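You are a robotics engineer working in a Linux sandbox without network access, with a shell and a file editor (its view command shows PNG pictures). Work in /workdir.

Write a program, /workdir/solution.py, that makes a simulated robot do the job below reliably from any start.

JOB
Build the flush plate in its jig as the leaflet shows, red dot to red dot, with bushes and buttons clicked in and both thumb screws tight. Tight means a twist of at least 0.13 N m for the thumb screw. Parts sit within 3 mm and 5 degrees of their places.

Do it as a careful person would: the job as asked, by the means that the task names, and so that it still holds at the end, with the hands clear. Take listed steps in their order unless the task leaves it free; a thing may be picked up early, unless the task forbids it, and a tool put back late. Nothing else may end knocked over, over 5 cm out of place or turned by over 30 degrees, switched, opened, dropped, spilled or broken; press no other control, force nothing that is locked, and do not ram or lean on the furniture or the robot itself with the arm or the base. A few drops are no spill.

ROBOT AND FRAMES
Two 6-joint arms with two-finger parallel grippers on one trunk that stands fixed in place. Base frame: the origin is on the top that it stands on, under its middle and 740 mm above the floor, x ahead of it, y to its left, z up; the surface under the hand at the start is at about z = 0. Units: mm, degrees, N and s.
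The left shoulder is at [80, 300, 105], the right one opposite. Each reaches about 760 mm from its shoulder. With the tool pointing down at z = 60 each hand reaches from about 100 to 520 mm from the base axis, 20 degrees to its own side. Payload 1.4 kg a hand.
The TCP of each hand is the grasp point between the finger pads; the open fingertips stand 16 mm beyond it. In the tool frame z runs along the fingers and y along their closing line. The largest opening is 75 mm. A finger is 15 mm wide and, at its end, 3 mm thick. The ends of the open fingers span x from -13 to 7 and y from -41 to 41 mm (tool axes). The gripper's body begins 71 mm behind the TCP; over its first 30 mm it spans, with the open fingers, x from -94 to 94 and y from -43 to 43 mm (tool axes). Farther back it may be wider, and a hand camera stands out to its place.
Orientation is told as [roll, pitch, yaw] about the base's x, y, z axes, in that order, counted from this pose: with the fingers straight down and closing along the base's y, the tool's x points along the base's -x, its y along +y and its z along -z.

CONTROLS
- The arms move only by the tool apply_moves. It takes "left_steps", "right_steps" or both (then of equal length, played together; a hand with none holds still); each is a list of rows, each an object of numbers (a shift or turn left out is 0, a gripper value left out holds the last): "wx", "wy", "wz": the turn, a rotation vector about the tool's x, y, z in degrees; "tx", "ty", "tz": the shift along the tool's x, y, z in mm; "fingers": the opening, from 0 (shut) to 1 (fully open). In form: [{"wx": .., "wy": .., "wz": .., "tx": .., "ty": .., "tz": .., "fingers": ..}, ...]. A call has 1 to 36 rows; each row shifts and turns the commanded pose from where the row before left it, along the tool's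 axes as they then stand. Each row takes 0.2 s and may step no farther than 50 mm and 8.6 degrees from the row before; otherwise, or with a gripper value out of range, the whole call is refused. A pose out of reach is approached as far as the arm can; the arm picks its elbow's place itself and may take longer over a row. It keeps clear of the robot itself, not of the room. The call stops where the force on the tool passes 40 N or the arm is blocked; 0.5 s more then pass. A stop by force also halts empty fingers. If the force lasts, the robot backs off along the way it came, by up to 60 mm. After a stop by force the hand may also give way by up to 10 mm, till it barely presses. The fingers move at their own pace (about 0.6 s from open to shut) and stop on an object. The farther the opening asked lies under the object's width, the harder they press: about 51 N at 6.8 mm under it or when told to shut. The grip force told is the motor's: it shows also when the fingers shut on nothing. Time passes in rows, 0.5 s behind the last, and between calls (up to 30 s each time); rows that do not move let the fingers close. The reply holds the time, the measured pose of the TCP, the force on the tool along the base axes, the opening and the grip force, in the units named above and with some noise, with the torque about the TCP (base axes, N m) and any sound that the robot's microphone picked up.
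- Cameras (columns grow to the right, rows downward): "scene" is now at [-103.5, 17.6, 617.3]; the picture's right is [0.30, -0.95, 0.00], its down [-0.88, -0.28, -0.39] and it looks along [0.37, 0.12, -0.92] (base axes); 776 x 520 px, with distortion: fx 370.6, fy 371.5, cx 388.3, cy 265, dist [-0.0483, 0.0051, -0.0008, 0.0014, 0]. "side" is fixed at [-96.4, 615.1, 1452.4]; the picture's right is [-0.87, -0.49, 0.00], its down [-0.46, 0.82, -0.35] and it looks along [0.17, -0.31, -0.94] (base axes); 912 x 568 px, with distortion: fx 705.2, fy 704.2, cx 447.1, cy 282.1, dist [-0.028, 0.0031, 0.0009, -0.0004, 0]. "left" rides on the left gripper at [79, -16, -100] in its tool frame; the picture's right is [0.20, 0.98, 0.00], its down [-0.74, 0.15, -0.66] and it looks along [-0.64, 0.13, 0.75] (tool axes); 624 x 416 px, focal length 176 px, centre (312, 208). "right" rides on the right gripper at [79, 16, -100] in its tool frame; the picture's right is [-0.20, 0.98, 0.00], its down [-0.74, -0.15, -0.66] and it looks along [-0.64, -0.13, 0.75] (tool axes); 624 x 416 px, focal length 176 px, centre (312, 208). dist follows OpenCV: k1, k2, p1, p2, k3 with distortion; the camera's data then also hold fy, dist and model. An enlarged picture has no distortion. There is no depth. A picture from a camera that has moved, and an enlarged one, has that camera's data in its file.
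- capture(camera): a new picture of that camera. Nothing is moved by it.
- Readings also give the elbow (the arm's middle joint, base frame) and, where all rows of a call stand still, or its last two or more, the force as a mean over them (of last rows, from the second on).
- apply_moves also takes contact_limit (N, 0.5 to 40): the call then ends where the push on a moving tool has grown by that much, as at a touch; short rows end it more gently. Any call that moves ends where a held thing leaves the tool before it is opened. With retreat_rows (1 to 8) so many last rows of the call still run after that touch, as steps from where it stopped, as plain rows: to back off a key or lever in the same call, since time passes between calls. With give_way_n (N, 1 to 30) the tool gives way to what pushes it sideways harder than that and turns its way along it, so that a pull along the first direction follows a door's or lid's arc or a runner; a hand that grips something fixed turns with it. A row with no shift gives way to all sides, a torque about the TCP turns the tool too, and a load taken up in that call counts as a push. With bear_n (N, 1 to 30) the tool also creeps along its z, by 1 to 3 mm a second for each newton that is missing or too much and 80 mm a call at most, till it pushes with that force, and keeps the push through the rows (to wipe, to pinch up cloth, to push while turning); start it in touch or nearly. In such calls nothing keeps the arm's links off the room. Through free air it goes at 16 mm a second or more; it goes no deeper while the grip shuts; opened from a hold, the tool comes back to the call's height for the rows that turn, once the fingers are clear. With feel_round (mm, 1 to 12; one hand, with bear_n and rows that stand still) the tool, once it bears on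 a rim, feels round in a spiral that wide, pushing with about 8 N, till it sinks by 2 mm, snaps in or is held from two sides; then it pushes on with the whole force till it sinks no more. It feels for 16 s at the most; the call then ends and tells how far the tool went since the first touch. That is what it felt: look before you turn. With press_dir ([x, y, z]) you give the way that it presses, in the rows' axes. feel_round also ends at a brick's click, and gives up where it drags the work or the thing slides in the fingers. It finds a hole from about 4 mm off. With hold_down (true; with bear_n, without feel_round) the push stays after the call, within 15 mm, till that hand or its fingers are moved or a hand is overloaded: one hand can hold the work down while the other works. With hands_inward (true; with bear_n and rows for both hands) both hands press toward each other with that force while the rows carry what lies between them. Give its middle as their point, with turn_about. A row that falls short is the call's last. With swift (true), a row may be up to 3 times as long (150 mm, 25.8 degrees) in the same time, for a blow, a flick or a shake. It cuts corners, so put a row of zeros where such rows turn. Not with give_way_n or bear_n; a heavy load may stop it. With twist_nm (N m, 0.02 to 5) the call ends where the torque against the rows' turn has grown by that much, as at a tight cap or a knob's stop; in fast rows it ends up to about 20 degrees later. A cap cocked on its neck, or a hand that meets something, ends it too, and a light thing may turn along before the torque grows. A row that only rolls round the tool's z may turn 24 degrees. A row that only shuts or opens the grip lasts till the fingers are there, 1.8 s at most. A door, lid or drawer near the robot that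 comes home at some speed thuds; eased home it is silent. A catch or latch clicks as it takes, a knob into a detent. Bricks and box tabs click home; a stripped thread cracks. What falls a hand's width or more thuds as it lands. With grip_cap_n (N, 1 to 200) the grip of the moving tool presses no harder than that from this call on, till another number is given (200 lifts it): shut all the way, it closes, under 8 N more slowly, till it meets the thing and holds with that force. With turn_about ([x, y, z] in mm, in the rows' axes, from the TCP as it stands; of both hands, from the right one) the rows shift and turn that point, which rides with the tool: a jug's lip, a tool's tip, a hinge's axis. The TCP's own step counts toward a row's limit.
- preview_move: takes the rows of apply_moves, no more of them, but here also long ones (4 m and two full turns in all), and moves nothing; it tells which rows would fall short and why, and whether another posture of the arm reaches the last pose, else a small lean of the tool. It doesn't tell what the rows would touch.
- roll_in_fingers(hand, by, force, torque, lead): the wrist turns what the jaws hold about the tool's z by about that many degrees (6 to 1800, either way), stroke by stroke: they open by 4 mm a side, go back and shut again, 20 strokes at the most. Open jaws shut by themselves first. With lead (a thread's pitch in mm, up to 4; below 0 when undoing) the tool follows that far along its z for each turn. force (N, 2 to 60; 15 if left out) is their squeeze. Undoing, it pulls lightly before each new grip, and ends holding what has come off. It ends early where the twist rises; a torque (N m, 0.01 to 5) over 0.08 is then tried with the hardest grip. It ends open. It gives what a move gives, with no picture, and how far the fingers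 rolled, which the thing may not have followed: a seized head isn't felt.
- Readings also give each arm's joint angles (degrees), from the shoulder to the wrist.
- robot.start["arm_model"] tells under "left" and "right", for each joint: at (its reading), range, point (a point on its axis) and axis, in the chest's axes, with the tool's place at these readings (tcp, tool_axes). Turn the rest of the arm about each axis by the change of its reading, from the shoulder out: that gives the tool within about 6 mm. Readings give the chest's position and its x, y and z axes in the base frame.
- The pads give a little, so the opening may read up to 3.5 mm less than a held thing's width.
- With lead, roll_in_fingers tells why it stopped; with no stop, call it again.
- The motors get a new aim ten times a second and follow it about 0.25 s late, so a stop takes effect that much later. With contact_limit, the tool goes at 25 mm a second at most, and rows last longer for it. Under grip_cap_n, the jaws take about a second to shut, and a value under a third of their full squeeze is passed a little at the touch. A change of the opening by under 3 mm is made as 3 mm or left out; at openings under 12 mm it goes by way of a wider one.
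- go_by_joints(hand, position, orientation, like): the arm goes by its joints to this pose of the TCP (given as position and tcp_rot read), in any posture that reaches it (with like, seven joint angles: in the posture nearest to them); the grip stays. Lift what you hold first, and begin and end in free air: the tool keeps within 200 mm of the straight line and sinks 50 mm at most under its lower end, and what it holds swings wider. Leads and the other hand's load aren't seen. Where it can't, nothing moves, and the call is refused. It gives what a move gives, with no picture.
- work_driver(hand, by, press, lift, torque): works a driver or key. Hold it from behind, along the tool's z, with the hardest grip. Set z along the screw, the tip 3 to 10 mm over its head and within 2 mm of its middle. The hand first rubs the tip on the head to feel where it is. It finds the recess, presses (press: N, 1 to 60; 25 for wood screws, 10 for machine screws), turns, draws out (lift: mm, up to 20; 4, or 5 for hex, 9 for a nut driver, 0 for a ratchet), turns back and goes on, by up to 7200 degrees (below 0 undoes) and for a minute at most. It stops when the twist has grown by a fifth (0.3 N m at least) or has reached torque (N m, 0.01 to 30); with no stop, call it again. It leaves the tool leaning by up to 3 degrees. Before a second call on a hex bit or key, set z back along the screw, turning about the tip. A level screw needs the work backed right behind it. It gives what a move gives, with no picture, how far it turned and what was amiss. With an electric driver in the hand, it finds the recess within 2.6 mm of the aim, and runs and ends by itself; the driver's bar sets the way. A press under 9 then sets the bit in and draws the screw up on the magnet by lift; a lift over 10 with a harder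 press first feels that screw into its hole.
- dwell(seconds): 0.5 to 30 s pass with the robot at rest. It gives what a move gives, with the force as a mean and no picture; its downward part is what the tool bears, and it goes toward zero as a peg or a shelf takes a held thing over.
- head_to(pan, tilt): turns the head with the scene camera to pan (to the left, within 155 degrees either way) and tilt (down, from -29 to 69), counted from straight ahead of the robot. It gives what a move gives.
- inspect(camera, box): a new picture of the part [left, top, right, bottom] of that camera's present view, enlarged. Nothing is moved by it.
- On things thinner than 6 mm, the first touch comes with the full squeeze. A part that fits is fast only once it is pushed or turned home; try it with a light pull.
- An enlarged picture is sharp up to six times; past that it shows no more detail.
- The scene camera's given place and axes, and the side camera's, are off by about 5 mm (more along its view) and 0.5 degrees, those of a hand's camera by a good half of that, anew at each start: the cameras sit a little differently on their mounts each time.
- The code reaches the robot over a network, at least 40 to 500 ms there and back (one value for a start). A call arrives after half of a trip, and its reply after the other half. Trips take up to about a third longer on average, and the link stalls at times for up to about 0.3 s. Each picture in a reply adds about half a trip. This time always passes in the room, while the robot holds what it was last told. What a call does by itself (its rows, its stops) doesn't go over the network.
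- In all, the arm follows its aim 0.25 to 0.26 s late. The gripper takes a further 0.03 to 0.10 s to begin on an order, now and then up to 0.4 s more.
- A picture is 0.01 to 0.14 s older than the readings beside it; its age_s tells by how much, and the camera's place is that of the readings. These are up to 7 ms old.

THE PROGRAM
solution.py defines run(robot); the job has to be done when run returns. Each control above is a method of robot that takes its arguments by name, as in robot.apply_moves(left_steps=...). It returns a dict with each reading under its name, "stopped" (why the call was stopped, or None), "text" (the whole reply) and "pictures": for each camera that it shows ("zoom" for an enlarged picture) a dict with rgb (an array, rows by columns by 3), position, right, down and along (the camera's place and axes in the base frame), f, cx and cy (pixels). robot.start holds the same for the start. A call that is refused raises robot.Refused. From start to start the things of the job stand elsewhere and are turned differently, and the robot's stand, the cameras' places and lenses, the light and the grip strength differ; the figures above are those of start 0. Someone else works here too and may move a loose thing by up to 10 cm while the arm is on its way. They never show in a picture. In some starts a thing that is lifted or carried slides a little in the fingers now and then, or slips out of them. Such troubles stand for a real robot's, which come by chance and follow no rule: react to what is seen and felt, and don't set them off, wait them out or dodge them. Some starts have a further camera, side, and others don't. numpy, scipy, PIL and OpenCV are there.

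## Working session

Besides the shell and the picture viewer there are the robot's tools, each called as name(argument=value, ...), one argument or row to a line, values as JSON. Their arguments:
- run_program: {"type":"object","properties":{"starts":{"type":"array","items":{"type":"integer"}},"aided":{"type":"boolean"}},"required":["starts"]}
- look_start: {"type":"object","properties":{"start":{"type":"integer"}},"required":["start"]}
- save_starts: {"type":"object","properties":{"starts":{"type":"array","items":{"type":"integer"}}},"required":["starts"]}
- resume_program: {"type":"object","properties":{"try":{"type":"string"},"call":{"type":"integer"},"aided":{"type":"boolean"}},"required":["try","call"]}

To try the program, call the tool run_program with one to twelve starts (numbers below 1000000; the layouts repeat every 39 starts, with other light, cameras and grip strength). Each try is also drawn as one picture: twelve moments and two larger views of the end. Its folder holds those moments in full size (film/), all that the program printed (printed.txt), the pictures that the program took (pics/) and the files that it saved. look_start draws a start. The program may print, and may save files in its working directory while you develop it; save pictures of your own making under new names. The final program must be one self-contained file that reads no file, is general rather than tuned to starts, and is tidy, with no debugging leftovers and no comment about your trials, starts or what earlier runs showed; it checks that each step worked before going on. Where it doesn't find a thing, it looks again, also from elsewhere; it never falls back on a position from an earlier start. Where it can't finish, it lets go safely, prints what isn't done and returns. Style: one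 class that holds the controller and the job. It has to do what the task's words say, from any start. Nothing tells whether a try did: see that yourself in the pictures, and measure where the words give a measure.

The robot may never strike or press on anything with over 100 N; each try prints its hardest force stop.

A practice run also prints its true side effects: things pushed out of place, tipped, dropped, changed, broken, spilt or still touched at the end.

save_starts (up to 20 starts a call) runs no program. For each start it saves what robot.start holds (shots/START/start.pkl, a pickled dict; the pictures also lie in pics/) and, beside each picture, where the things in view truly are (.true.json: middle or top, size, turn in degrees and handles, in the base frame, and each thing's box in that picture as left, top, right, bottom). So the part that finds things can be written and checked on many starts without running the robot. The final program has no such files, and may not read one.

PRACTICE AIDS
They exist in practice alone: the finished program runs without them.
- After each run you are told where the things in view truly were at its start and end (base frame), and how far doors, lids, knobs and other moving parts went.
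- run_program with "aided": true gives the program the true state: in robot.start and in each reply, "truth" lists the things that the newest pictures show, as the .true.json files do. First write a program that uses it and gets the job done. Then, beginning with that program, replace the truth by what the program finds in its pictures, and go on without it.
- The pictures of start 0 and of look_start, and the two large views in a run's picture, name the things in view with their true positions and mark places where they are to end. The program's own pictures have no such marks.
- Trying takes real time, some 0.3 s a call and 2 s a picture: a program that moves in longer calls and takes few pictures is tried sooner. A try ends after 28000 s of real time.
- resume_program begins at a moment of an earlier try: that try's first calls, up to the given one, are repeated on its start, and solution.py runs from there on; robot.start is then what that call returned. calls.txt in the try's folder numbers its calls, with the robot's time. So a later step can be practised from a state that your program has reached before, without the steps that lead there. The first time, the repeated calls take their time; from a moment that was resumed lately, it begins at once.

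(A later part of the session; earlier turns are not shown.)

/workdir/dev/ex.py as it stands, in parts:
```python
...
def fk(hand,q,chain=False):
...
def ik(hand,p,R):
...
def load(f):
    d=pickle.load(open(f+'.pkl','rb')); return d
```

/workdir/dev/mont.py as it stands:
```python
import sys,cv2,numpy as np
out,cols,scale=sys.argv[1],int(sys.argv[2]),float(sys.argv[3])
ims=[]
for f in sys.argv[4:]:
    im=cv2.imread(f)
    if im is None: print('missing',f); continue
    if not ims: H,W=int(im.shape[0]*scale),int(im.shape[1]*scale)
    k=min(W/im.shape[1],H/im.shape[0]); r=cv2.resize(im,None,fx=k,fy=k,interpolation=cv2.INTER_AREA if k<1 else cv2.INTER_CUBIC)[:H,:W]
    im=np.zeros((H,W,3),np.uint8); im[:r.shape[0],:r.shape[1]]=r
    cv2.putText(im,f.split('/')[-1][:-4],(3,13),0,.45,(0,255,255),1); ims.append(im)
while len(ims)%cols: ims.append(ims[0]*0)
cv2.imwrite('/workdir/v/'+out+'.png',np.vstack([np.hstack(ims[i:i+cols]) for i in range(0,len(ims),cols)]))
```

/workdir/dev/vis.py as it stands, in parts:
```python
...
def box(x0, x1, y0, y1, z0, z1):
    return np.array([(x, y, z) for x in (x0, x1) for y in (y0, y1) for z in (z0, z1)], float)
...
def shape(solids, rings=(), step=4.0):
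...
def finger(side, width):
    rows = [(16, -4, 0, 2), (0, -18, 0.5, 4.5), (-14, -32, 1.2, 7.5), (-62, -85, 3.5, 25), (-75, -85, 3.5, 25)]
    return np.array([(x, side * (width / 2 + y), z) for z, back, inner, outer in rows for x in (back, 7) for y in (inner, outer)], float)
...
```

View /workdir/start0/pics/000_scene.png

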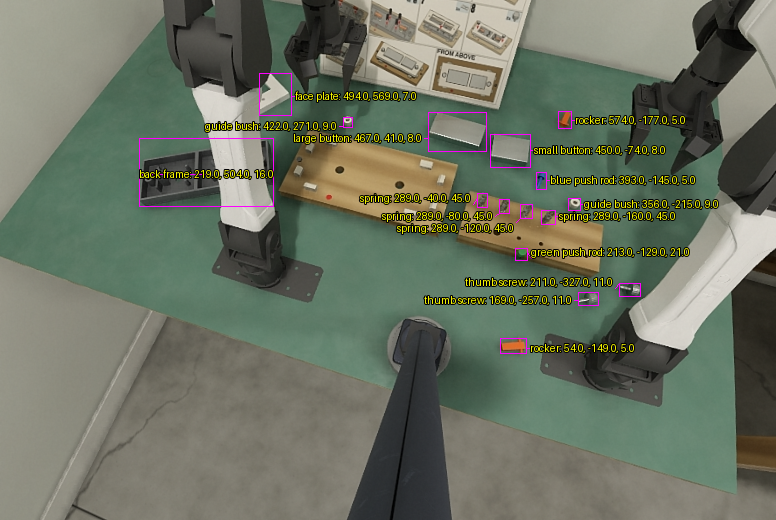

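```bash
cd /workdir; cat solution.py; ls runs/008_start1 runs/007_start6 runs/010_start0 v; cat shots/6/pics/*scene.true.json | head -c 2500; cat dev/t4.py
```

```text
import sys; sys.path.insert(0,'/workdir/dev')
from ex import *
import os
def run(robot):
    e=Ex(robot); rng=np.random.default_rng(os.getpid()); out=[]
    h='left'; p0,R0=e.pose(h); t0=time.time()
    while len(out)<900 and time.time()-t0<330:
        if rng.random()<.75:
            a=rng.uniform(-110,60); p=BASE[h]*[1,1,0]+Rz(a)@[rng.uniform(40,280),0,rng.uniform(15,200)*rng.random()**.5+10]
        else: p=np.array([rng.uniform(-60,200),rng.uniform(-160,200),rng.uniform(15,200)])
        R=Rz(radial(h,p))@Ry(rng.uniform(-45,40))@Rx(rng.uniform(-35,35))@Rz(rng.uniform(-130,130))@D0
        if not ok(h,p,R,3): continue
        row=dict(zip(['wx','wy','wz','tx','ty','tz'],map(float,np.r_[lg(R0.T@R),R0.T@(p-p0)])))
        try: t=robot.preview_move(left_steps=[row])['text']
        except robot.Refused as x: t='REF'+str(x)
        out.append((p,R,t))
    pickle.dump(out,open('probe.pkl','wb'))
runs/007_start6:
calls.txt
face0.pkl
face0.png
face0_w.pkl
face0_w.png
film
film.png
frame0.pkl
frame0.png
frame0_w.pkl
frame0_w.png
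frame1.pkl
frame1.png
frame1_w.pkl
frame1_w.png
frame2.pkl
frame2.png
frame2_w.pkl
frame2_w.png
framez0.pkl
framez0.png
framez0_w.pkl
framez0_w.png
framez1.pkl
framez1.png
framez1_w.pkl
framez1_w.png
framez2.pkl
framez2.png
framez2_w.pkl
framez2_w.png
framez3.pkl
framez3.png
framez3_w.pkl
framez3_w.png
pics
printed.txt
screw0.pkl
screw0.png
screw0_w.pkl
screw0_w.png
screw1.pkl
screw1.png
screw1_w.pkl
screw1_w.png
sface.pkl
sface.png
sface_w.pkl
sface_w.png
sframe.pkl
sframe.png
sframe_w.pkl
sframe_w.png
solution.py

runs/008_start1:
bush0.pkl
bush0.png
bush0_w.pkl
bush0_w.png
bush1.pkl
bush1.png
bush1_w.pkl
bush1_w.png
button0.pkl
button0.png
button0_w.pkl
button0_w.png
button1.pkl
button1.png
button1_w.pkl
button1_w.png
calls.txt
face0.pkl
face0.png
face0_w.pkl
face0_w.png
face1.pkl
face1.png
face1_w.pkl
face1_w.png
film
film.png
pics
printed.txt
rocker0.pkl
rocker0.png
rocker0_w.pkl
rocker0_w.png
rocker1.pkl
rocker1.png
rocker1_w.pkl
rocker1_w.png
rocker2.pkl
rocker2.png
rocker2_w.pkl
rocker2_w.png
rocker3.pkl
rocker3.png
rocker3_w.pkl
rocker3_w.png
rod0.pkl
rod0.png
rod0_w.pkl
rod0_w.png
rod1.pkl
rod1.png
rod1_w.pkl
rod1_w.png
sbush.pkl
sbush.png
sbush_w.pkl
sbush_w.png
sbutton.pkl
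sbutton.png
sbutton_w.pkl
sbutton_w.png
screw0.pkl
screw0.png
screw0_w.pkl
screw0_w.png
screw1.pkl
screw1.png
screw1_w.pkl
screw1_w.png
screw2.pkl
screw2.png
screw2_w.pkl
screw2_w.png
solution.py
spring0.pkl
spring0.png
spring0_w.pkl
spring0_w.png
spring1.pkl
spring1.png
spring1_w.pkl
spring1_w.png
srocker.pkl
srocker.png
srocker_w.pkl
srocker_w.png

runs/010_start0:
calls.txt
film
film.png
gleft00.pkl
gleft00.png
gleft05.pkl
gleft05.png
gleft10.pkl
gleft10.png
gright00.pkl
gright00.png
gright05.pkl
gright05.png
gright10.pkl
gright10.png
pics
printed.txt
s0.pkl
s0.png
s00.pkl
s00.png
s01.pkl
s01.png
s02.pkl
s02.png
s03.pkl
s03.png
s1.pkl
s1.png
s10.pkl
s10.png
s11.pkl
s11.png
s12.pkl
s12.png
s13.pkl
s13.png
s2.pkl
s2.png
s20.pkl
s20.png
s21.pkl
s21.png
s22.pkl
s22.png
s23.pkl
s23.png
solution.py

v:
a.png
b.png
cal6.pkl
framecams.pkl
m0.png
m1.png
m2.png
{"time_s": 0.0, "things": [{"name": "back frame", "centre": [160.0, 498.0, 16.0], "size": [260.0, 100.0, 32.0], "yaw": 126.0, "tilt": 0, "foot_top_z": [0.0, 33.0], "box": [121, 238, 211, 313]}, {"name": "face plate", "centre": [503.0, 452.0, 7.0], "size": [270.0, 110.0, 14.0], "yaw": -115.0, "tilt": 0, "foot_top_z": [0.0, 14.0], "box": [242, 128, 313, 197]}, {"name": "blue push rod", "centre": [411.0, 18.0, 5.0], "size": [14.0, 14.0, 35.0], "yaw": 102.0, "tilt": 81, "foot_top_z": [-6.0, 16.0], "box": [417, 200, 422, 215]}, {"name": "rocker", "centre": [127.0, -240.0, 5.0], "size": [38.0, 24.0, 9.0], "yaw": -83.0, "tilt": 0, "foot_top_z": [0.0, 9.0], "box": [522, 334, 544, 347]}, {"name": "green push rod", "centre": [105.0, -124.0, 5.0], "size": [14.0, 14.0, 35.0], "yaw": -40.0, "tilt": 81, "foot_top_z": [-6.0, 16.0], "box": [466, 335, 483, 351]}, {"name": "rocker", "centre": [511.0, -401.0, 5.0], "size": [38.0, 24.0, 9.0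], "yaw": -71.0, "tilt": 0, "foot_top_z": [0.0, 9.0], "box": [583, 197, 594, 204]}, {"name": "spring", "centre": [289.0, -140.0, 45.0], "size": [14.0, 14.0, 31.0], "yaw": -90.0, "tilt": 0, "foot_top_z": [30.0, 61.0], "box": [485, 245, 495, 258]}, {"name": "spring", "centre": [289.0, -180.0, 45.0], "size": [14.0, 14.0, 31.0], "yaw": -90.0, "tilt": 0, "foot_top_z": [30.0, 61.0], "box": [503, 248, 514, 261]}, {"name": "spring", "centre": [289.0, -220.0, 45.0], "size": [14.0, 14.0, 31.0], "yaw": -90.0, "tilt": 0, "foot_top_z": [30.0, 61.0], "box": [523, 252, 534, 263]}, {"name": "spring", "centre": [289.0, -260.0, 45.0], "size": [14.0, 14.0, 31.0], "yaw": -90.0, "tilt": 0, "foot_top_z": [30.0, 61.0], "box": [542, 254, 553, 266]}, {"name": "guide bush", "centre": [444.0, 148.0, 9.0], "size": [18.0, 18.0, 18.0], "yaw": -119.0, "tilt": 0, "foot_top_z": [0.0, 18.0], "box": [366, 184, 373, 193]}, {"name": "thumb screw", "centre": [404.0, -399.0, 11.0], "size": [22.0, 22.0, 30.0], "yaw": 164.0, "tilt": 90, "foot_top_z": [0.0, 22.0], "box": [593, 226, 605, 239]}, {"name": "large button", "centre": [488.0, 49.0, 8.0], "size": [109.0, 59.0, 16.0], "yaw": -92.0, "tilt": 0, "foot_top_z": [0.0, 16.0], "box": [388, 168, 435, 195]}, {"name": "guide bush", "centre": [461.0, -223.0, 9.0], "size": [18.0, 18.0, 18.0], "yaw": -84.0, "tilt": 0, "foot_top_z": [0.0, 18.0], "box": [517, 199, 526, 209]}, {"name": "thumb screw", "centre": [319.0, -100.0, 15.0], "size": [22.0, 22.0, 30.0], "yaw": -81.0, "tilt": 180, "foot_top_z": [0.0, 30.0], "box": [462, 240, 472, 252]from ref import *
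from scipy.optimize import least_squares
out=pickle.load(open('v/cal6.pkl','rb'))
def torque(h,q):
    p,R,pts,ax=fk(h,q,True)
    ms=[(1.2,(pts[1]+pts[2])/2,2),(1.0,(pts[2]+pts[3])/2,3),(.4,pts[4],4),(.3,pts[4]+R[:,2]*30,5),(.7,pts[4]+R[:,2]*80+R[:,0]*15,6)]
    return np.array([sum(m*np.cross(c-pts[j],[0,0,-9.81e-3])@ax[j] for m,c,k in ms if k>j) for j in range(6)])
for h in out:
    L=out[h]; Q=np.array([l[0] for l in L]); tau=np.array([torque(h,q) for q in Q]); dq=np.diff(Q,axis=0,prepend=Q[:1])
    print(h,'tau',tau.mean(0),tau.std(0))
    for name,use in [('off',[]),('off+comp',[0]),('off+comp+back',[0,1]),('+dir',[0,1,2]),('+gain',[0,1,2,3]),('off+gain',[3])]:
        def res(x,show=False):
            r=[]
            for i,(q,Tt,Tc,Tr) in enumerate(L):
                feats=[tau[i],np.tanh(tau[i]/.03),np.sign(dq[i]),(q-Q.mean(0))/50]
                qq=q+x[:6]+sum(x[15+6*k:21+6*k]*feats[u] for k,u in enumerate(use))
                T=pose(*fk(h,qq))@inverse(pose(*fk(h,q)))@Tc@pose(x[6:9],turn(x[9:12]))
                Tm=twisted(Tr,np.r_[x[12:14],0,0,0,x[14]],np.array([295,80,0.]))
                tc=inverse(Tc)@Tt
                r.append(np.r_[(T@tc-Tm@tc)[:3,3],turn_of(T[:3,:3]@Tm[:3,:3].T)*3])
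            r=np.array(r)
            if show: return r
            return np.r_[r.ravel(),x[:6]/4,x[6:9]/4,x[9:12],x[12:15]/20,x[15:]/3]
        s=least_squares(res,np.zeros(15+6*len(use)),loss='soft_l1')
        print(name,'rms',res(s.x,True).std(0)/[1,1,1,3,3,3],'\n   off',s.x[:6],'cam',s.x[6:12],'jig',s.x[12:15],*['\n   '+str(x) for x in s.x[15:].reshape(-1,6)])
```

```bash
cd /workdir; cat > dev/lay.py <<'E'
import json,glob,numpy as np
def things(s):
    out=[]
    for f in sorted(glob.glob(f'/workdir/shots/{s%39}/pics/*.true.json')):
        for t in json.load(open(f))['things']:
            if not any(t['name']==u['name'] and t['centre']==u['centre'] for u in out): out.append(t)
    return out
if __name__=='__main__':
    from collections import Counter
    print(Counter(t['name'] for s in range(39) for t in things(s)))
    for s in range(39):
        L=things(s)
        print(s,len(L),' '.join(f"{t['name'][:5]}({t['centre'][0]:.0f},{t['centre'][1]:.0f},{t['yaw']:.0f})" for t in L if t['name'][:4] in('back','face','asse','jig','part','leaf','inst') or 'jig' in t['name']))
E
python3 dev/lay.py; python3 dev/mont.py m0 4 .6 runs/008_start1/{bush0,bush1,rod0,rod1,screw0,screw1,rocker0,rocker1,rocker2,rocker3,spring0,spring1,button0,button1,face0,face1}.png
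```

```text
Counter({'spring': 156, 'rocker': 78, 'thumb screw': 78, 'guide bush': 77, 'back frame': 39, 'face plate': 39, 'blue push rod': 39, 'green push rod': 39, 'large button': 39, 'small button': 39, 'parts board': 1})
0 16 back (219,504,118) face (494,569,56)
1 16 back (183,529,61) face (462,659,-168)
2 16 back (197,56,-61) face (540,4,-4) parts(265,-640,-90)
3 16 back (195,539,-97) face (471,423,84)
4 16 back (184,561,-24) face (412,595,84)
5 16 back (104,550,18) face (344,708,-86)
6 16 back (160,498,126) face (503,452,-115)
7 16 back (119,602,3) face (383,668,-92)
8 16 back (233,521,-65) face (421,444,-84)
9 16 back (73,512,-2) face (320,548,86)
10 16 back (183,501,42) face (439,566,-112)
11 16 back (196,522,-126) face (484,537,-178)
12 16 back (142,510,-9) face (425,549,-55)
13 16 back (145,570,-151) face (475,688,-150)
14 16 back (107,611,145) face (387,608,-84)
15 16 back (198,574,-109) face (451,494,168)
16 16 back (159,690,-117) face (393,603,98)
17 16 back (185,399,84) face (446,546,-88)
18 16 back (104,581,-103) face (387,562,120)
19 16 back (149,584,44) face (472,712,-108)
20 16 back (244,593,-75) face (508,540,-30)
21 16 back (161,555,36) face (455,654,-108)
22 16 back (425,435,2) face (714,393,-117)
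23 16 back (223,544,62) face (458,388,99)
24 16 back (135,639,-124) face (410,721,88)
25 16 back (147,33,-100) face (531,151,-150)
26 16 back (163,-16,-96) face (430,-13,-77)
27 16 back (238,106,-71) face (443,69,103)
28 16 back (228,613,-95) face (380,616,90)
29 16 back (149,573,28) face (516,639,-154)
30 16 back (86,579,67) face (416,665,-85)
31 16 back (129,590,-109) face (373,680,59)
32 16 back (135,585,-161) face (462,460,90)
33 16 back (110,565,107) face (411,648,68)
34 16 back (205,522,72) face (547,571,-66)
35 16 back (136,559,28) face (448,477,-142)
36 16 back (121,532,22) face (410,339,-89)
37 16 back (57,556,40) face (427,728,28)
38 16 back (168,507,-2) face (426,608,-106)
```

View /workdir/v/m0.png

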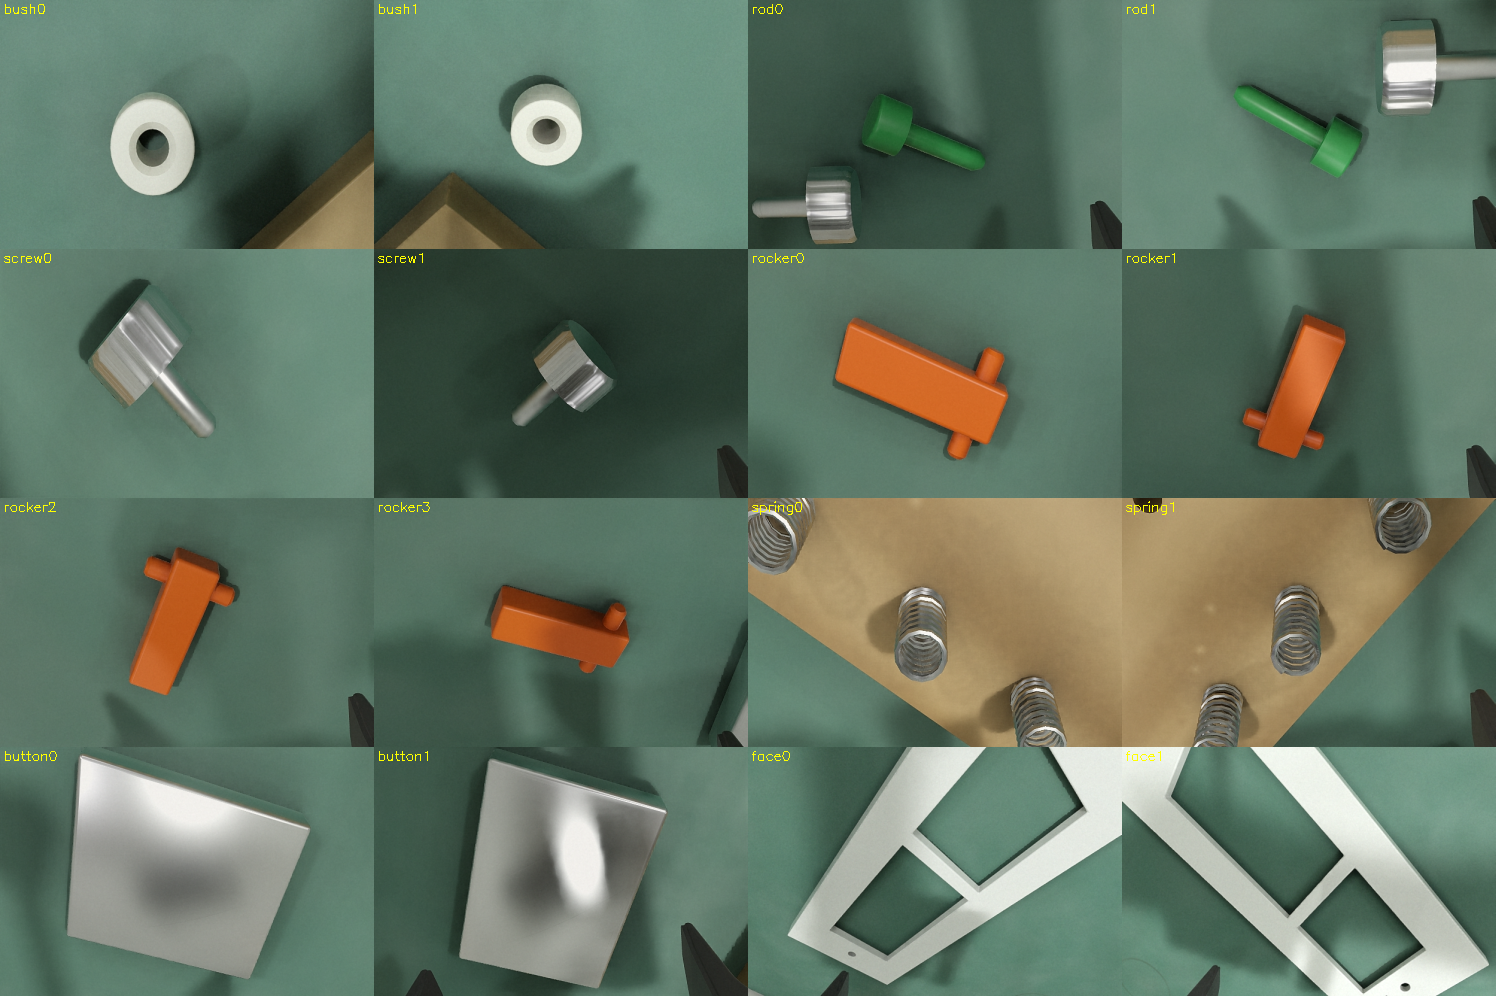

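```bash
cd /workdir; cat > dev/t5.py <<'E'
import sys; sys.path.insert(0,'/workdir/dev')
from ex import *
from collections import Counter
import re
np.set_printoptions(precision=1,suppress=True,linewidth=160)
D=sum((pickle.load(open(f'runs/011_start{s}/probe.pkl','rb')) for s in (6,45,84)),[])
print(Counter(re.sub(r'[-\d.]+','#',t)[:200] for p,R,t in D).most_common(8))
y=np.array(['no clear posture' in t for p,R,t in D]); free=np.array(['every row is in reach' in t for p,R,t in D])
P=np.array([d[0] for d in D]); Rs=np.array([d[1] for d in D])
C=np.array([fk('left',ik('left',p,R),True)[2] for p,R,t in D])
def seg(X,a,b):
    d=b-a; t=np.clip(((X-a)*d).sum(-1)/(d*d).sum(-1),0,1); return np.linalg.norm(X-a-t[...,None]*d,axis=-1)
def gap(x,idx=slice(None)):
    S=x[:-4].reshape(-1,4); X=P[idx,None]+np.einsum('nij,kj->nki',Rs[idx],S[:,:3])
    a=seg(X,np.array([60,300,0.]),np.array([60,300,x[-4]]))-x[-3]
    b=seg(X,C[idx,1][:,None],C[idx,2][:,None])-x[-2]
    c=seg(X,np.array([0,0,0.]),np.array([0,0,600.]))-x[-1]
    return np.stack([a,b,c])-S[:,3]
from scipy.optimize import minimize
x0=np.r_[0,0,0,20, -20,0,-40,45, -50,0,-90,50, 10,0,-100,50, 80,-16,-100,30,-44,0,-166,50, 105,50,40,45.]
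def loss(x):
    g=gap(x); m=-np.log(np.exp(-g/4).sum((0,2)))*4
    return np.logaddexp(0,np.where(y,m,-m)/4).mean()+1e-6*((x-x0)**2).sum()
r=minimize(loss,x0,method='L-BFGS-B'); x=r.x; print(r.fun); print(x[:-4].reshape(-1,4),x[-4:])
g=gap(x); m=g.min((0,2)); print('err',((m<0)!=y).mean()); print('max gap of blocked',np.sort(m[y])[-12:]); print('min gap of ok',np.sort(m[~y])[:12])
print('which',Counter(map(tuple,np.array(np.unravel_index(g.transpose(1,0,2).reshape(len(y),-1).argmin(1),(3,g.shape[2]))).T[y].tolist())))
print('gap of not-free but other posture',np.percentile(m[~y&~free],[10,50,90]),(~y&~free).sum())
E
python3 dev/t5.py
```

```text
[('every row is in reach', 1486), ("left hand would fall short: row # (row #: the arm would meet the robot's body; short by # mm and # degrees; no clear posture reaches the last pose from here)", 509), ("left hand would fall short: row # (row #: the arm would meet the robot's body; short by # mm and # degrees; no clear posture reaches the last pose from here; it does with the tool turned by [#, #, #] ", 417), ("left hand would fall short: row # (row #: the arm would meet the robot's body; short by # mm and # degrees; another posture of the arm reaches the last pose)", 69), ('left hand would fall short: row # (row #: joint # at its end (# is at the shoulder); short by # mm and # degrees; another posture of the arm reaches the last pose)', 45), ('left hand would fall short: row # (row #: joint # at its end (# is at the shoulder); short by # mm and # degrees; no clear posture reaches the last pose from here)', 31), ('left hand would fall short: row # (row #: joint # at its end (# is at the shoulder); short by # mm and # degrees; no clear posture reaches the last pose from here; it does with the tool turned by [#, ', 15), ('left hand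 would fall short: row # (row #: joint #, # at its end (# is at the shoulder); short by # mm and # degrees; another posture of the arm reaches the last pose)', 2)]
0.2654308349935068
[[  -5.4   -1.8   -1.9   14.6]
 [ -26.7    3.7  -52.1   70.4]
 [ -68.   -16.2 -107.9   50.2]
 [  26.   -19.1 -116.9   34.1]
 [  79.4  -15.5 -116.7   22.7]
 [ -36.6   32.3 -185.2   42.8]] [52.6 71.6 38.9 14.2]
err 0.08575863407062476
max gap of blocked [27.2 27.8 28.  28.1 28.4 30.1 30.2 32.9 33.3 36.7 40.4 44. ]
min gap of ok [-30.8 -27.9 -27.6 -23.8 -23.6 -23.  -22.7 -20.1 -18.8 -18.6 -18.3 -16.6]
which Counter({(0, 1): 314, (1, 4): 168, (2, 1): 148, (1, 1): 129, (2, 2): 55, (2, 5): 37, (1, 3): 33, (0, 4): 29, (2, 3): 22, (2, 4): 20, (0, 3): 7, (0, 2): 5, (1, 2): 4, (1, 5): 3})
gap of not-free but other posture [-1.3 19.9 48.1] 117
```

```bash
cd /workdir; cat > dev/t6.py <<'E'
import sys; sys.path.insert(0,'/workdir/dev')
from ex import *
from vis import *
from collections import Counter
np.set_printoptions(precision=1,suppress=True,linewidth=160)
D=sum((pickle.load(open(f'runs/011_start{s}/probe.pkl','rb')) for s in (6,45,84)),[])
D=[d for d in D if 'every row' in d[2] or ('body' in d[2] and 'no clear' in d[2])]
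y=np.array(['no clear posture' in t for p,R,t in D])
P=np.array([d[0] for d in D]); Rs=np.array([d[1] for d in D]); Q=np.array([ik('left',p,R) for p,R,t in D])
C=np.array([fk('left',q,True)[2] for q in Q])
def seg(X,a,b):
    d=b-a; t=np.clip(((X-a)*d).sum(-1)/(d*d).sum(-1),0,1); return np.linalg.norm(X-a-t[...,None]*d,axis=-1)
groups=dict(fing=np.vstack([shape([finger(s,75)],step=10)['edges'][:,:3] for s in(1,-1)]),body=shape([box(-94,12,-45,45,-130,-71)],step=15)['edges'][:,:3],cam=shape([box(50,105,-37,5,-135,-86)],step=15)['edges'][:,:3],wrist=np.array([[-44,0,-166.],[-44,0,-130]]))
F={}
for k,S in groups.items():
    X=P[:,None]+np.einsum('nij,kj->nki',Rs,S)
    F[k+'-base']=seg(X,np.array([60,300,0.]),np.array([60,300,105.])).min(1)
    F[k+'-upper']=seg(X,C[:,1][:,None],C[:,2][:,None]).min(1)
    F[k+'-fore']=seg(X,C[:,2][:,None],C[:,3][:,None]).min(1)
    F[k+'-mast']=seg(X,np.array([0,0,0.]),np.array([0,0,600.])).min(1)
F['p4-upper']=seg(C[:,3],C[:,1],C[:,2]); F['p4-mast']=np.hypot(C[:,3,0],C[:,3,1]); F['q3']=175-Q[:,2];F['q2']=118-Q[:,1]; F['q4']=88-Q[:,3]
left=y.copy()
for k,f in F.items():
    th=np.sort(f[~y])[:6]; print(k,th,(f[y]<th[2]).sum()); left&=~(f<th[2])
print('unexplained',left.sum(),'of',y.sum())
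th={k:np.sort(f[~y])[2] for k,f in F.items()}
M=np.array([F[k]-th[k] for k in F]); print(np.percentile(M.min(0)[left],[10,50,80,90,95,99,100]),Counter(np.array(list(F))[M.argmin(0)[left]]))
for i in np.where(left)[0][np.argsort(-M.min(0)[left])[:15]]: print(P[i],Q[i],list(F)[M[:,i].argmin()],M[:,i].min().round())
E
python3 dev/t6.py
```

```text
fing-base [41.  50.1 53.5 55.2 58.  58.2] 340
fing-upper [45.1 46.6 46.6 47.2 47.8 47.9] 369
fing-fore [137.6 137.8 138.4 138.5 140.6 140.8] 3
fing-mast [1.8 3.1 5.6 7.4 8.3 8.7] 70
body-base [40.1 42.8 46.3 47.1 57.  57.1] 189
body-upper [25.7 28.2 29.7 32.8 38.  41.2] 180
body-fore [82.2 82.7 83.  83.7 86.3 86.4] 1
body-mast [ 1.5  6.4  7.3 10.9 13.5 13.9] 57
cam-base [39.  42.4 42.5 44.4 47.4 49.2] 219
cam-upper [17.8 23.  23.1 23.7 24.3 25. ] 273
cam-fore [77.7 78.9 80.4 81.7 81.9 82.6] 4
cam-mast [1.4 2.2 2.4 3.4 4.6 4.8] 2
wrist-base [103.  105.1 107.6 111.5 111.9 116.1] 136
wrist-upper [84.3 86.1 90.  92.8 95.4 99.5] 119
wrist-fore [73.3 73.3 73.4 73.4 73.4 73.4] 3
wrist-mast [11.2 47.2 48.1 50.1 55.2 59.2] 68
p4-upper [ 97.6 120.4 122.2 122.8 123.4 125.6] 10
p4-mast [21.9 25.4 38.1 39.7 41.3 42.5] 38
q3 [ 4.   9.8 10.2 10.4 10.5 11.1] 10
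q2 [64.  68.  72.1 72.1 72.8 73.9] 2
q4 [3.  3.1 3.1 3.2 3.2 3.2] 1
unexplained 210 of 926
[0.7 0.8 0.8 0.8 0.8 0.8 0.8] Counter({np.str_('wrist-fore'): 203, np.str_('cam-upper'): 2, np.str_('fing-mast'): 2, np.str_('q3'): 1, np.str_('cam-mast'): 1, np.str_('fing-upper'): 1})
[-10.5 -23.6  41.9] [108.9 -11.1 145.2   4.5  90.  -59.4] wrist-fore 1.0
[ 21.5 190.2  46.7] [ 96.8 -17.2 138.8  65.9  89.3  32. ] wrist-fore 1.0
[ 26.  180.1  30.1] [ 99.2 -18.8 142.5  57.7  89.   14.9] wrist-fore 1.0
[127.6 190.5  45.3] [ 73.4   3.6 129.   73.4  91.  -44. ] wrist-fore 1.0
[129.7 408.2  21.2] [-38.7  -0.3 136.   70.8  88.9 -86.1] wrist-fore 1.0
[ 19.6 -39.4  48. ] [ 99.2  27.   88.8  65.4  88.9 -24.1] wrist-fore 1.0
[ 91.  177.1  61. ] [ 57.3 -24.6 139.   68.6  88.6  55.1] wrist-fore 1.0
[117.7 374.7  47.9] [-58.3 -25.  142.4  66.9  91.7  19.6] wrist-fore 1.0
[102.7 182.4  42.5] [ 72.1  -5.9 133.5  66.2  88.1 -12.9] wrist-fore 1.0
[ 33.  214.7  37.2] [103.9 -15.3 141.7  66.3  92.3  16.6] wrist-fore 1.0
[108.9 193.3  25.9] [ 48.2  -0.5 136.   70.9  92.4  71.2] wrist-fore 1.0
[ -18.5 -108.5   54.6] [ 94.   18.2 102.4  39.1  87.3  71.4] wrist-fore 1.0
[ 67.8 192.8  36.7] [ 73.  -34.3 148.1  59.9  87.1  20.6] wrist-fore 1.0
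[ 58.8 204.4  31.6] [ 77.8   7.  133.9  70.1  86.6  15.2] wrist-fore 1.0
[93.3 99.2 20.7] [ 86.8  19.4 113.9  70.5  86.5 -46.6] wrist-fore 1.0
```

```bash
cd /workdir; cat > dev/t5.py <<'E'
import sys; sys.path.insert(0,'/workdir/dev')
from ex import *
from collections import Counter
np.set_printoptions(precision=1,suppress=True,linewidth=160)
D=sum((pickle.load(open(f'runs/011_start{s}/probe.pkl','rb')) for s in (6,45,84)),[])
D=[d for d in D if 'every row' in d[2] or ('body' in d[2] and 'no clear' in d[2])]
y=np.array(['no clear posture' in t for p,R,t in D])
P=np.array([d[0] for d in D]); Rs=np.array([d[1] for d in D])
C=np.array([fk('left',ik('left',p,R),True)[2] for p,R,t in D])
def seg(X,a,b):
    d=b-a; t=np.clip(((X-a)*d).sum(-1)/(d*d).sum(-1),0,1); return np.linalg.norm(X-a-t[...,None]*d,axis=-1)
def boxd(X,c,h):
    d=np.abs(X-c)-h; return np.linalg.norm(np.maximum(d,0),axis=-1)+np.minimum(d.max(-1),0)
def gap(x):
    S=x[12:].reshape(-1,4); X=P[:,None]+np.einsum('nij,kj->nki',Rs,S[:,:3])
    X=np.concatenate([X,X[:,:3]-2*S[:3,1][None,:,None]*Rs[:,None,:,1]],1); rad=np.r_[S[:,3],S[:3,3]]
    a=boxd(X,np.array([60+x[10],300,0.]),np.array([x[0],x[1],x[2]]))-x[11]
    b=seg(X,C[:,1][:,None],C[:,2][:,None])-x[3]
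    c=seg(X,np.array([x[4],0,0.]),np.array([x[5],0,600.]))-x[6]
    d=seg(X,np.array([0,0,-20.]),np.array([0,0,x[7]]))-x[8]
    return np.stack([a,b,c,d])-rad
x0=np.r_[30,30,80,40,0,-150,30,30,45,0,0,20, 0,42,0,15, -20,45,-40,25, -65,20,-85,30,  -10,0,-100,50, 85,-16,-110,30,-44,0,-166,45.]
from scipy.optimize import minimize
def loss(x):
    g=gap(x); m=-np.log(np.exp(-g/3).sum((0,2)))*3
    return np.logaddexp(0,np.where(y,m,-m)/3).mean()+1e-5*((x-x0)**2).sum()
r=minimize(loss,x0,method='L-BFGS-B'); x=r.x; print(r.fun); print(x[12:].reshape(-1,4),x[:12])
g=gap(x); m=g.min((0,2)); print('err',((m<0)!=y).mean()); print('max gap of blocked',np.sort(m[y])[-12:]); print('min gap of ok',np.sort(m[~y])[:12])
print('which',Counter(map(tuple,np.array(np.unravel_index(g.transpose(1,0,2).reshape(len(y),-1).argmin(1),(4,g.shape[2]))).T[y].tolist())))
E
python3 dev/t5.py; python3 dev/mont.py m0 2 1 runs/010_start2/s{0,1,2}.png runs/010_start22/s{0,1,2}.png
```

```text
0.11598685918531834
[[   5.1   44.4   -4.6   14.7]
 [  -8.6   46.4  -56.7   29. ]
 [ -65.8   29.4  -76.2   42.4]
 [  -9.5   -1.5  -95.5   45.7]
 [  81.9  -17.7 -119.1   25.1]
 [ -50.9    4.7 -168.6   49.5]] [  19.    64.7   54.6   36.3    0.2 -154.5   29.6   41.4   51.1    0.   -13.5   29.5]
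err 0.03316749585406302
max gap of blocked [ 5.6  5.8  7.   7.1  7.9  9.8 12.1 12.1 14.5 15.3 33.1 40.8]
min gap of ok [-10.6  -8.8  -6.8  -6.1  -5.9  -5.7  -5.1  -3.9  -3.5  -3.5  -3.1  -3.1]
which Counter({(1, 4): 210, (0, 6): 73, (0, 0): 73, (1, 1): 71, (1, 3): 61, (1, 7): 50, (2, 8): 46, (0, 7): 32, (2, 5): 27, (2, 2): 26, (3, 8): 25, (0, 1): 24, (2, 7): 19, (1, 2): 19, (2, 4): 18, (0, 8): 18, (3, 6): 18, (0, 4): 15, (1, 0): 13, (1, 8): 11, (1, 6): 11, (3, 2): 10, (2, 3): 10, (3, 0): 9, (2, 6): 8, (2, 1): 7, (0, 2): 6, (3, 1): 5, (3, 7): 4, (2, 0): 3, (1, 5): 2, (3, 4): 1, (0, 3): 1})
```

View /workdir/v/m0.png

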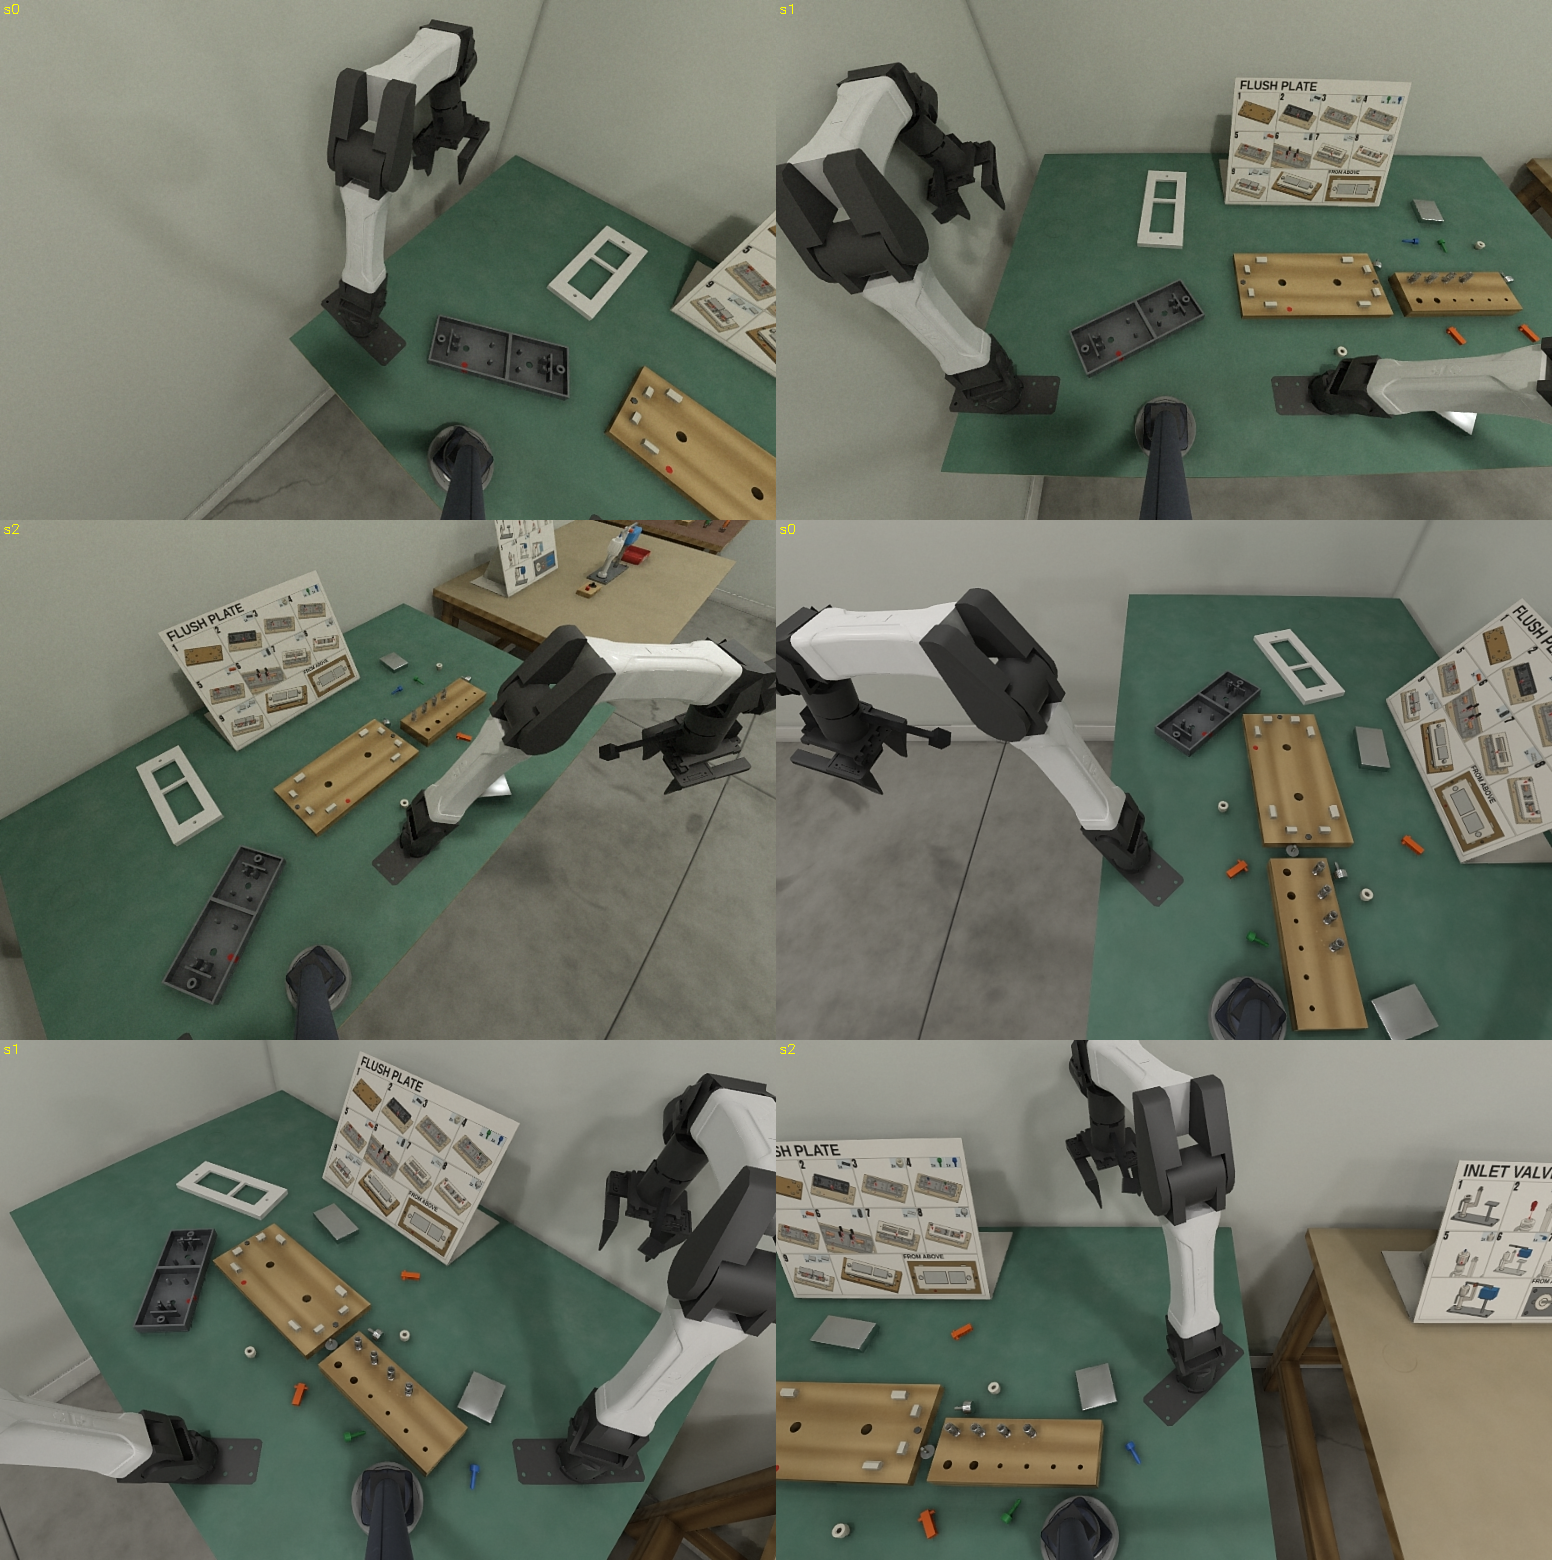

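```bash
cd /workdir; cat > dev/t7.py <<'E'
import sys; sys.path.insert(0,'/workdir/dev')
from ex import *
import json,glob
from collections import defaultdict
np.set_printoptions(precision=2,suppress=True,linewidth=160)
def chroma(rgb):
    l=np.log(cv2.GaussianBlur(rgb.astype(np.float32),(0,0),.8)+8); return np.dstack([l[...,0]-l[...,1],l[...,2]-l[...,1],l.mean(2)])
S=defaultdict(list)
for s in range(40):
    st=pickle.load(open(f'shots/{s}/start.pkl','rb'))
    for cam in('scene','left','right'):
        pic=st['pictures'][cam]; c=chroma(pic['rgb'])
        m=(c[...,0]<-.2)&(c[...,0]>-.7)&(c[...,1]<0.1)&(c[...,1]>-.4)
        if m.sum()<3000: continue
        t=np.median(c[m],0); S['table'+cam].append(t); S['tablesd'].append(c[m].std(0))
        w=(c[...,0]>.12)&(c[...,0]<.45)&(c[...,1]<-.3)
        if w.sum()>2000: S['wood'].append(np.median(c[w],0)-[0,0,t[2]]); S['woodsd'].append(c[w].std(0)); S['wood-t'].append(np.median(c[w],0)-t)
        f=glob.glob(f'shots/{s}/pics/*{cam}.true.json')
        for th in json.load(open(f[0]))['things']:
            l,tp,r,b=th['box']; p=c[max(tp,0):b+1,max(l,0):r+1].reshape(-1,3)
            if len(p)<60 or cam!='scene': continue
            d=np.linalg.norm(p[:,:2]-t[:2],axis=1); k=d>=np.percentile(d,80)
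            S[th['name']].append(np.median(p[k],0)-[0,0,t[2]])
for k,v in S.items(): v=np.array(v); print(f'{k:16s}',len(v),np.percentile(v,5,0),np.median(v,0),np.percentile(v,95,0), v.min(0) if 'table' in k else '', v.max(0) if 'table' in k else '')
E
python3 dev/t7.py; python3 - <<'E'
import pickle
st=pickle.load(open('/workdir/shots/6/start.pkl','rb')); print({k:v for k,v in st['pictures']['scene'].items() if k!='rgb'}); print([k for k in st])
d=pickle.load(open('/workdir/runs/010_start2/s0.pkl','rb')); print({k:v for k,v in d['pic'].items() if k!='rgb'})
for i in (1,2):
  d=pickle.load(open(f'/workdir/runs/010_start2/s{i}.pkl','rb')); print(d['pic']['position'],d['r']['head pan, tilt'])
E
```

```text
{'position': array([-93.1,  11.6, 625. ]), 'right': array([ 0.1701, -0.9854,  0.    ]), 'down': array([-0.8575, -0.148 , -0.4927]), 'along': array([ 0.4855,  0.0838, -0.8702]), 'f': 329.2, 'cx': 388.3, 'cy': 265.0, 'fy': 329.9, 'dist': array([-0.0483,  0.0051, -0.0008,  0.0014,  0.    ]), 'model': 'radial', 'age_s': 0.111}
['stopped', 'text', 'clock', 'left_position', 'left_tcp_rot', 'left_force', 'left_moment', 'left_grip_width', 'left_grip_force', 'left_joint angles', 'left_elbow', 'right_position', 'right_tcp_rot', 'right_force', 'right_moment', 'right_grip_width', 'right_grip_force', 'right_joint angles', 'right_elbow', 'chest position', 'chest axes', 'head pan, tilt', 'pictures', 'arm_model']
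{'position': array([-107.5,   52.2,  631.6]), 'right': array([ 0.7056, -0.7086,  0.    ]), 'down': array([-0.5812, -0.5786, -0.5722]), 'along': array([ 0.4055,  0.4038, -0.8201]), 'f': 326.7, 'cx': 388.3, 'cy': 265.0, 'fy': 327.4, 'dist': array([-0.0483,  0.0051, -0.0008,  0.0014,  0.    ]), 'model': 'radial', 'age_s': 0.035}
[-85.9   0.  631.6] [0.0, 55.1]
[-107.6  -52.4  631.6] [-45.0, 55.1]Traceback (most recent call last):
  File "/workdir/dev/t7.py", line 20, in <module>
    l,tp,r,b=th['box']; p=c[max(tp,0):b+1,max(l,0):r+1].reshape(-1,3)
             ~~^^^^^^^
KeyError: 'box'
```

```bash
cd /workdir; sed -i "s/            l,tp,r,b=th\['box'\]/            if 'box' not in th: continue\n            l,tp,r,b=th['box']/" dev/t7.py; python3 dev/t7.py; python3 - <<'E'
import pickle
st=pickle.load(open('/workdir/shots/6/start.pkl','rb')); print({k:v for k,v in st['pictures']['left'].items() if k!='rgb'})
d=pickle.load(open('/workdir/runs/010_start2/s00.pkl','rb')); print({k:v for k,v in d['pic'].items() if k!='rgb'},d['pic']['rgb'].shape)
E
grep -n "inspect\|snap" runs/010_start2/solution.py; head -30 runs/010_start2/calls.txt
```

```text
tablescene       40 [-0.36 -0.2   4.47] [-0.3  -0.14  4.61] [-0.25 -0.06  4.84] [-0.41 -0.2   4.4 ] [-0.22 -0.05  4.89]
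tablesd          120 [0.02 0.01 0.12] [0.03 0.02 0.16] [0.03 0.02 0.22] [0.01 0.01 0.11] [0.04 0.02 0.26]
wood             112 [ 0.13 -0.45 -0.76] [ 0.17 -0.38  0.03] [ 0.24 -0.32  0.27]  
woodsd           112 [0.02 0.02 0.15] [0.03 0.04 0.3 ] [0.05 0.07 0.47]  
wood-t           112 [ 0.43 -0.32 -0.76] [ 0.47 -0.25  0.03] [ 0.52 -0.2   0.27]  
back frame       40 [-0.09 -0.05 -0.37] [-0.03  0.01 -0.26] [0.03 0.1  0.68]  
face plate       40 [-0.05 -0.1  -0.33] [-0.   -0.03  0.62] [0.04 0.03 0.72]  
blue push rod    40 [-0.67  0.32 -0.52] [-0.51  0.43 -0.16] [-0.42  0.51 -0.01]  
rocker           78 [ 0.6  -0.88 -0.35] [ 0.68 -0.75 -0.1 ] [ 0.76 -0.62  0.1 ]  
green push rod   40 [-0.85 -0.6  -0.61] [-0.7  -0.5  -0.29] [-0.59 -0.4  -0.11]  
spring           157 [ 0.09 -0.4  -0.28] [ 0.16 -0.35  0.1 ] [ 0.2  -0.26  0.2 ]  
guide bush       78 [-0.05 -0.13  0.29] [ 0.   -0.09  0.47] [ 0.05 -0.02  0.58]  
thumb screw      77 [-0.09 -0.3   0.07] [-0.04 -0.05  0.34] [0.11 0.02 0.5 ]  
large button     40 [-0.07 -0.11  0.21] [-0.02 -0.06  0.33] [0.04 0.01 0.62]  
small button     40 [-0.08 -0.1   0.26] [-0.02 -0.04  0.34] [0.03 0.01 0.66]  
tableleft        40 [-0.35 -0.19  4.51] [-0.3  -0.13  4.64] [-0.25 -0.06  4.85] [-0.36 -0.21  4.41] [-0.22 -0.05  4.93]
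tableright       40 [-0.35 -0.18  4.53] [-0.28 -0.12  4.71] [-0.24 -0.06  4.97] [-0.37 -0.18  4.51] [-0.22 -0.01  4.99]
parts board      1 [ 0.2  -0.47  0.06] [ 0.2  -0.47  0.06] [ 0.2  -0.47  0.06]  
{'position': array([319.3, 279.5, 218.9]), 'right': array([-0.2034,  0.9791, -0.0021]), 'down': array([0.7472, 0.1566, 0.6459]), 'along': array([ 0.6327,  0.1298, -0.7634]), 'f': 176.4, 'cx': 312.0, 'cy': 208.0, 'age_s': 0.101}
{'position': array([-107.5,   52.2,  631.6]), 'right': array([ 0.7056, -0.7086,  0.    ]), 'down': array([-0.5812, -0.5786, -0.5722]), 'along': array([ 0.4055,  0.4038, -0.8201]), 'f': 655.9, 'cx': 760.4, 'cy': 532.3, 'age_s': 0.035} (519, 776, 3)
10:        e.snap('scene',f's{i}')
12:            e.snap('scene',f's{i}{j}',[x,y,x+356,y+238])
16:            e.grip(h,f); e.snap(h,f'g{h}{int(f*10):02d}',[212,130,412,263])
1 1.1 s apply_moves
2 2.7 s go_by_joints
3 3.8 s apply_moves
4 5.3 s go_by_joints
5 7.5 s head_to
6 7.9 s capture
7 8.3 s inspect
8 8.7 s inspect
9 9.2 s inspect
10 9.5 s inspect
11 11.4 s head_to
12 11.7 s capture
13 12.1 s inspect
14 12.4 s inspect
15 12.8 s inspect
16 13.2 s inspect
17 15.1 s head_to
18 15.3 s capture
19 15.7 s inspect
20 16.0 s inspect
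21 16.4 s inspect
22 16.8 s inspect
23 18.2 s go_by_joints
24 19.2 s apply_moves
25 19.5 s inspect
26 21.0 s apply_moves
27 21.3 s inspect
28 22.7 s apply_moves
29 23.0 s inspect
30 24.8 s go_by_joints
```

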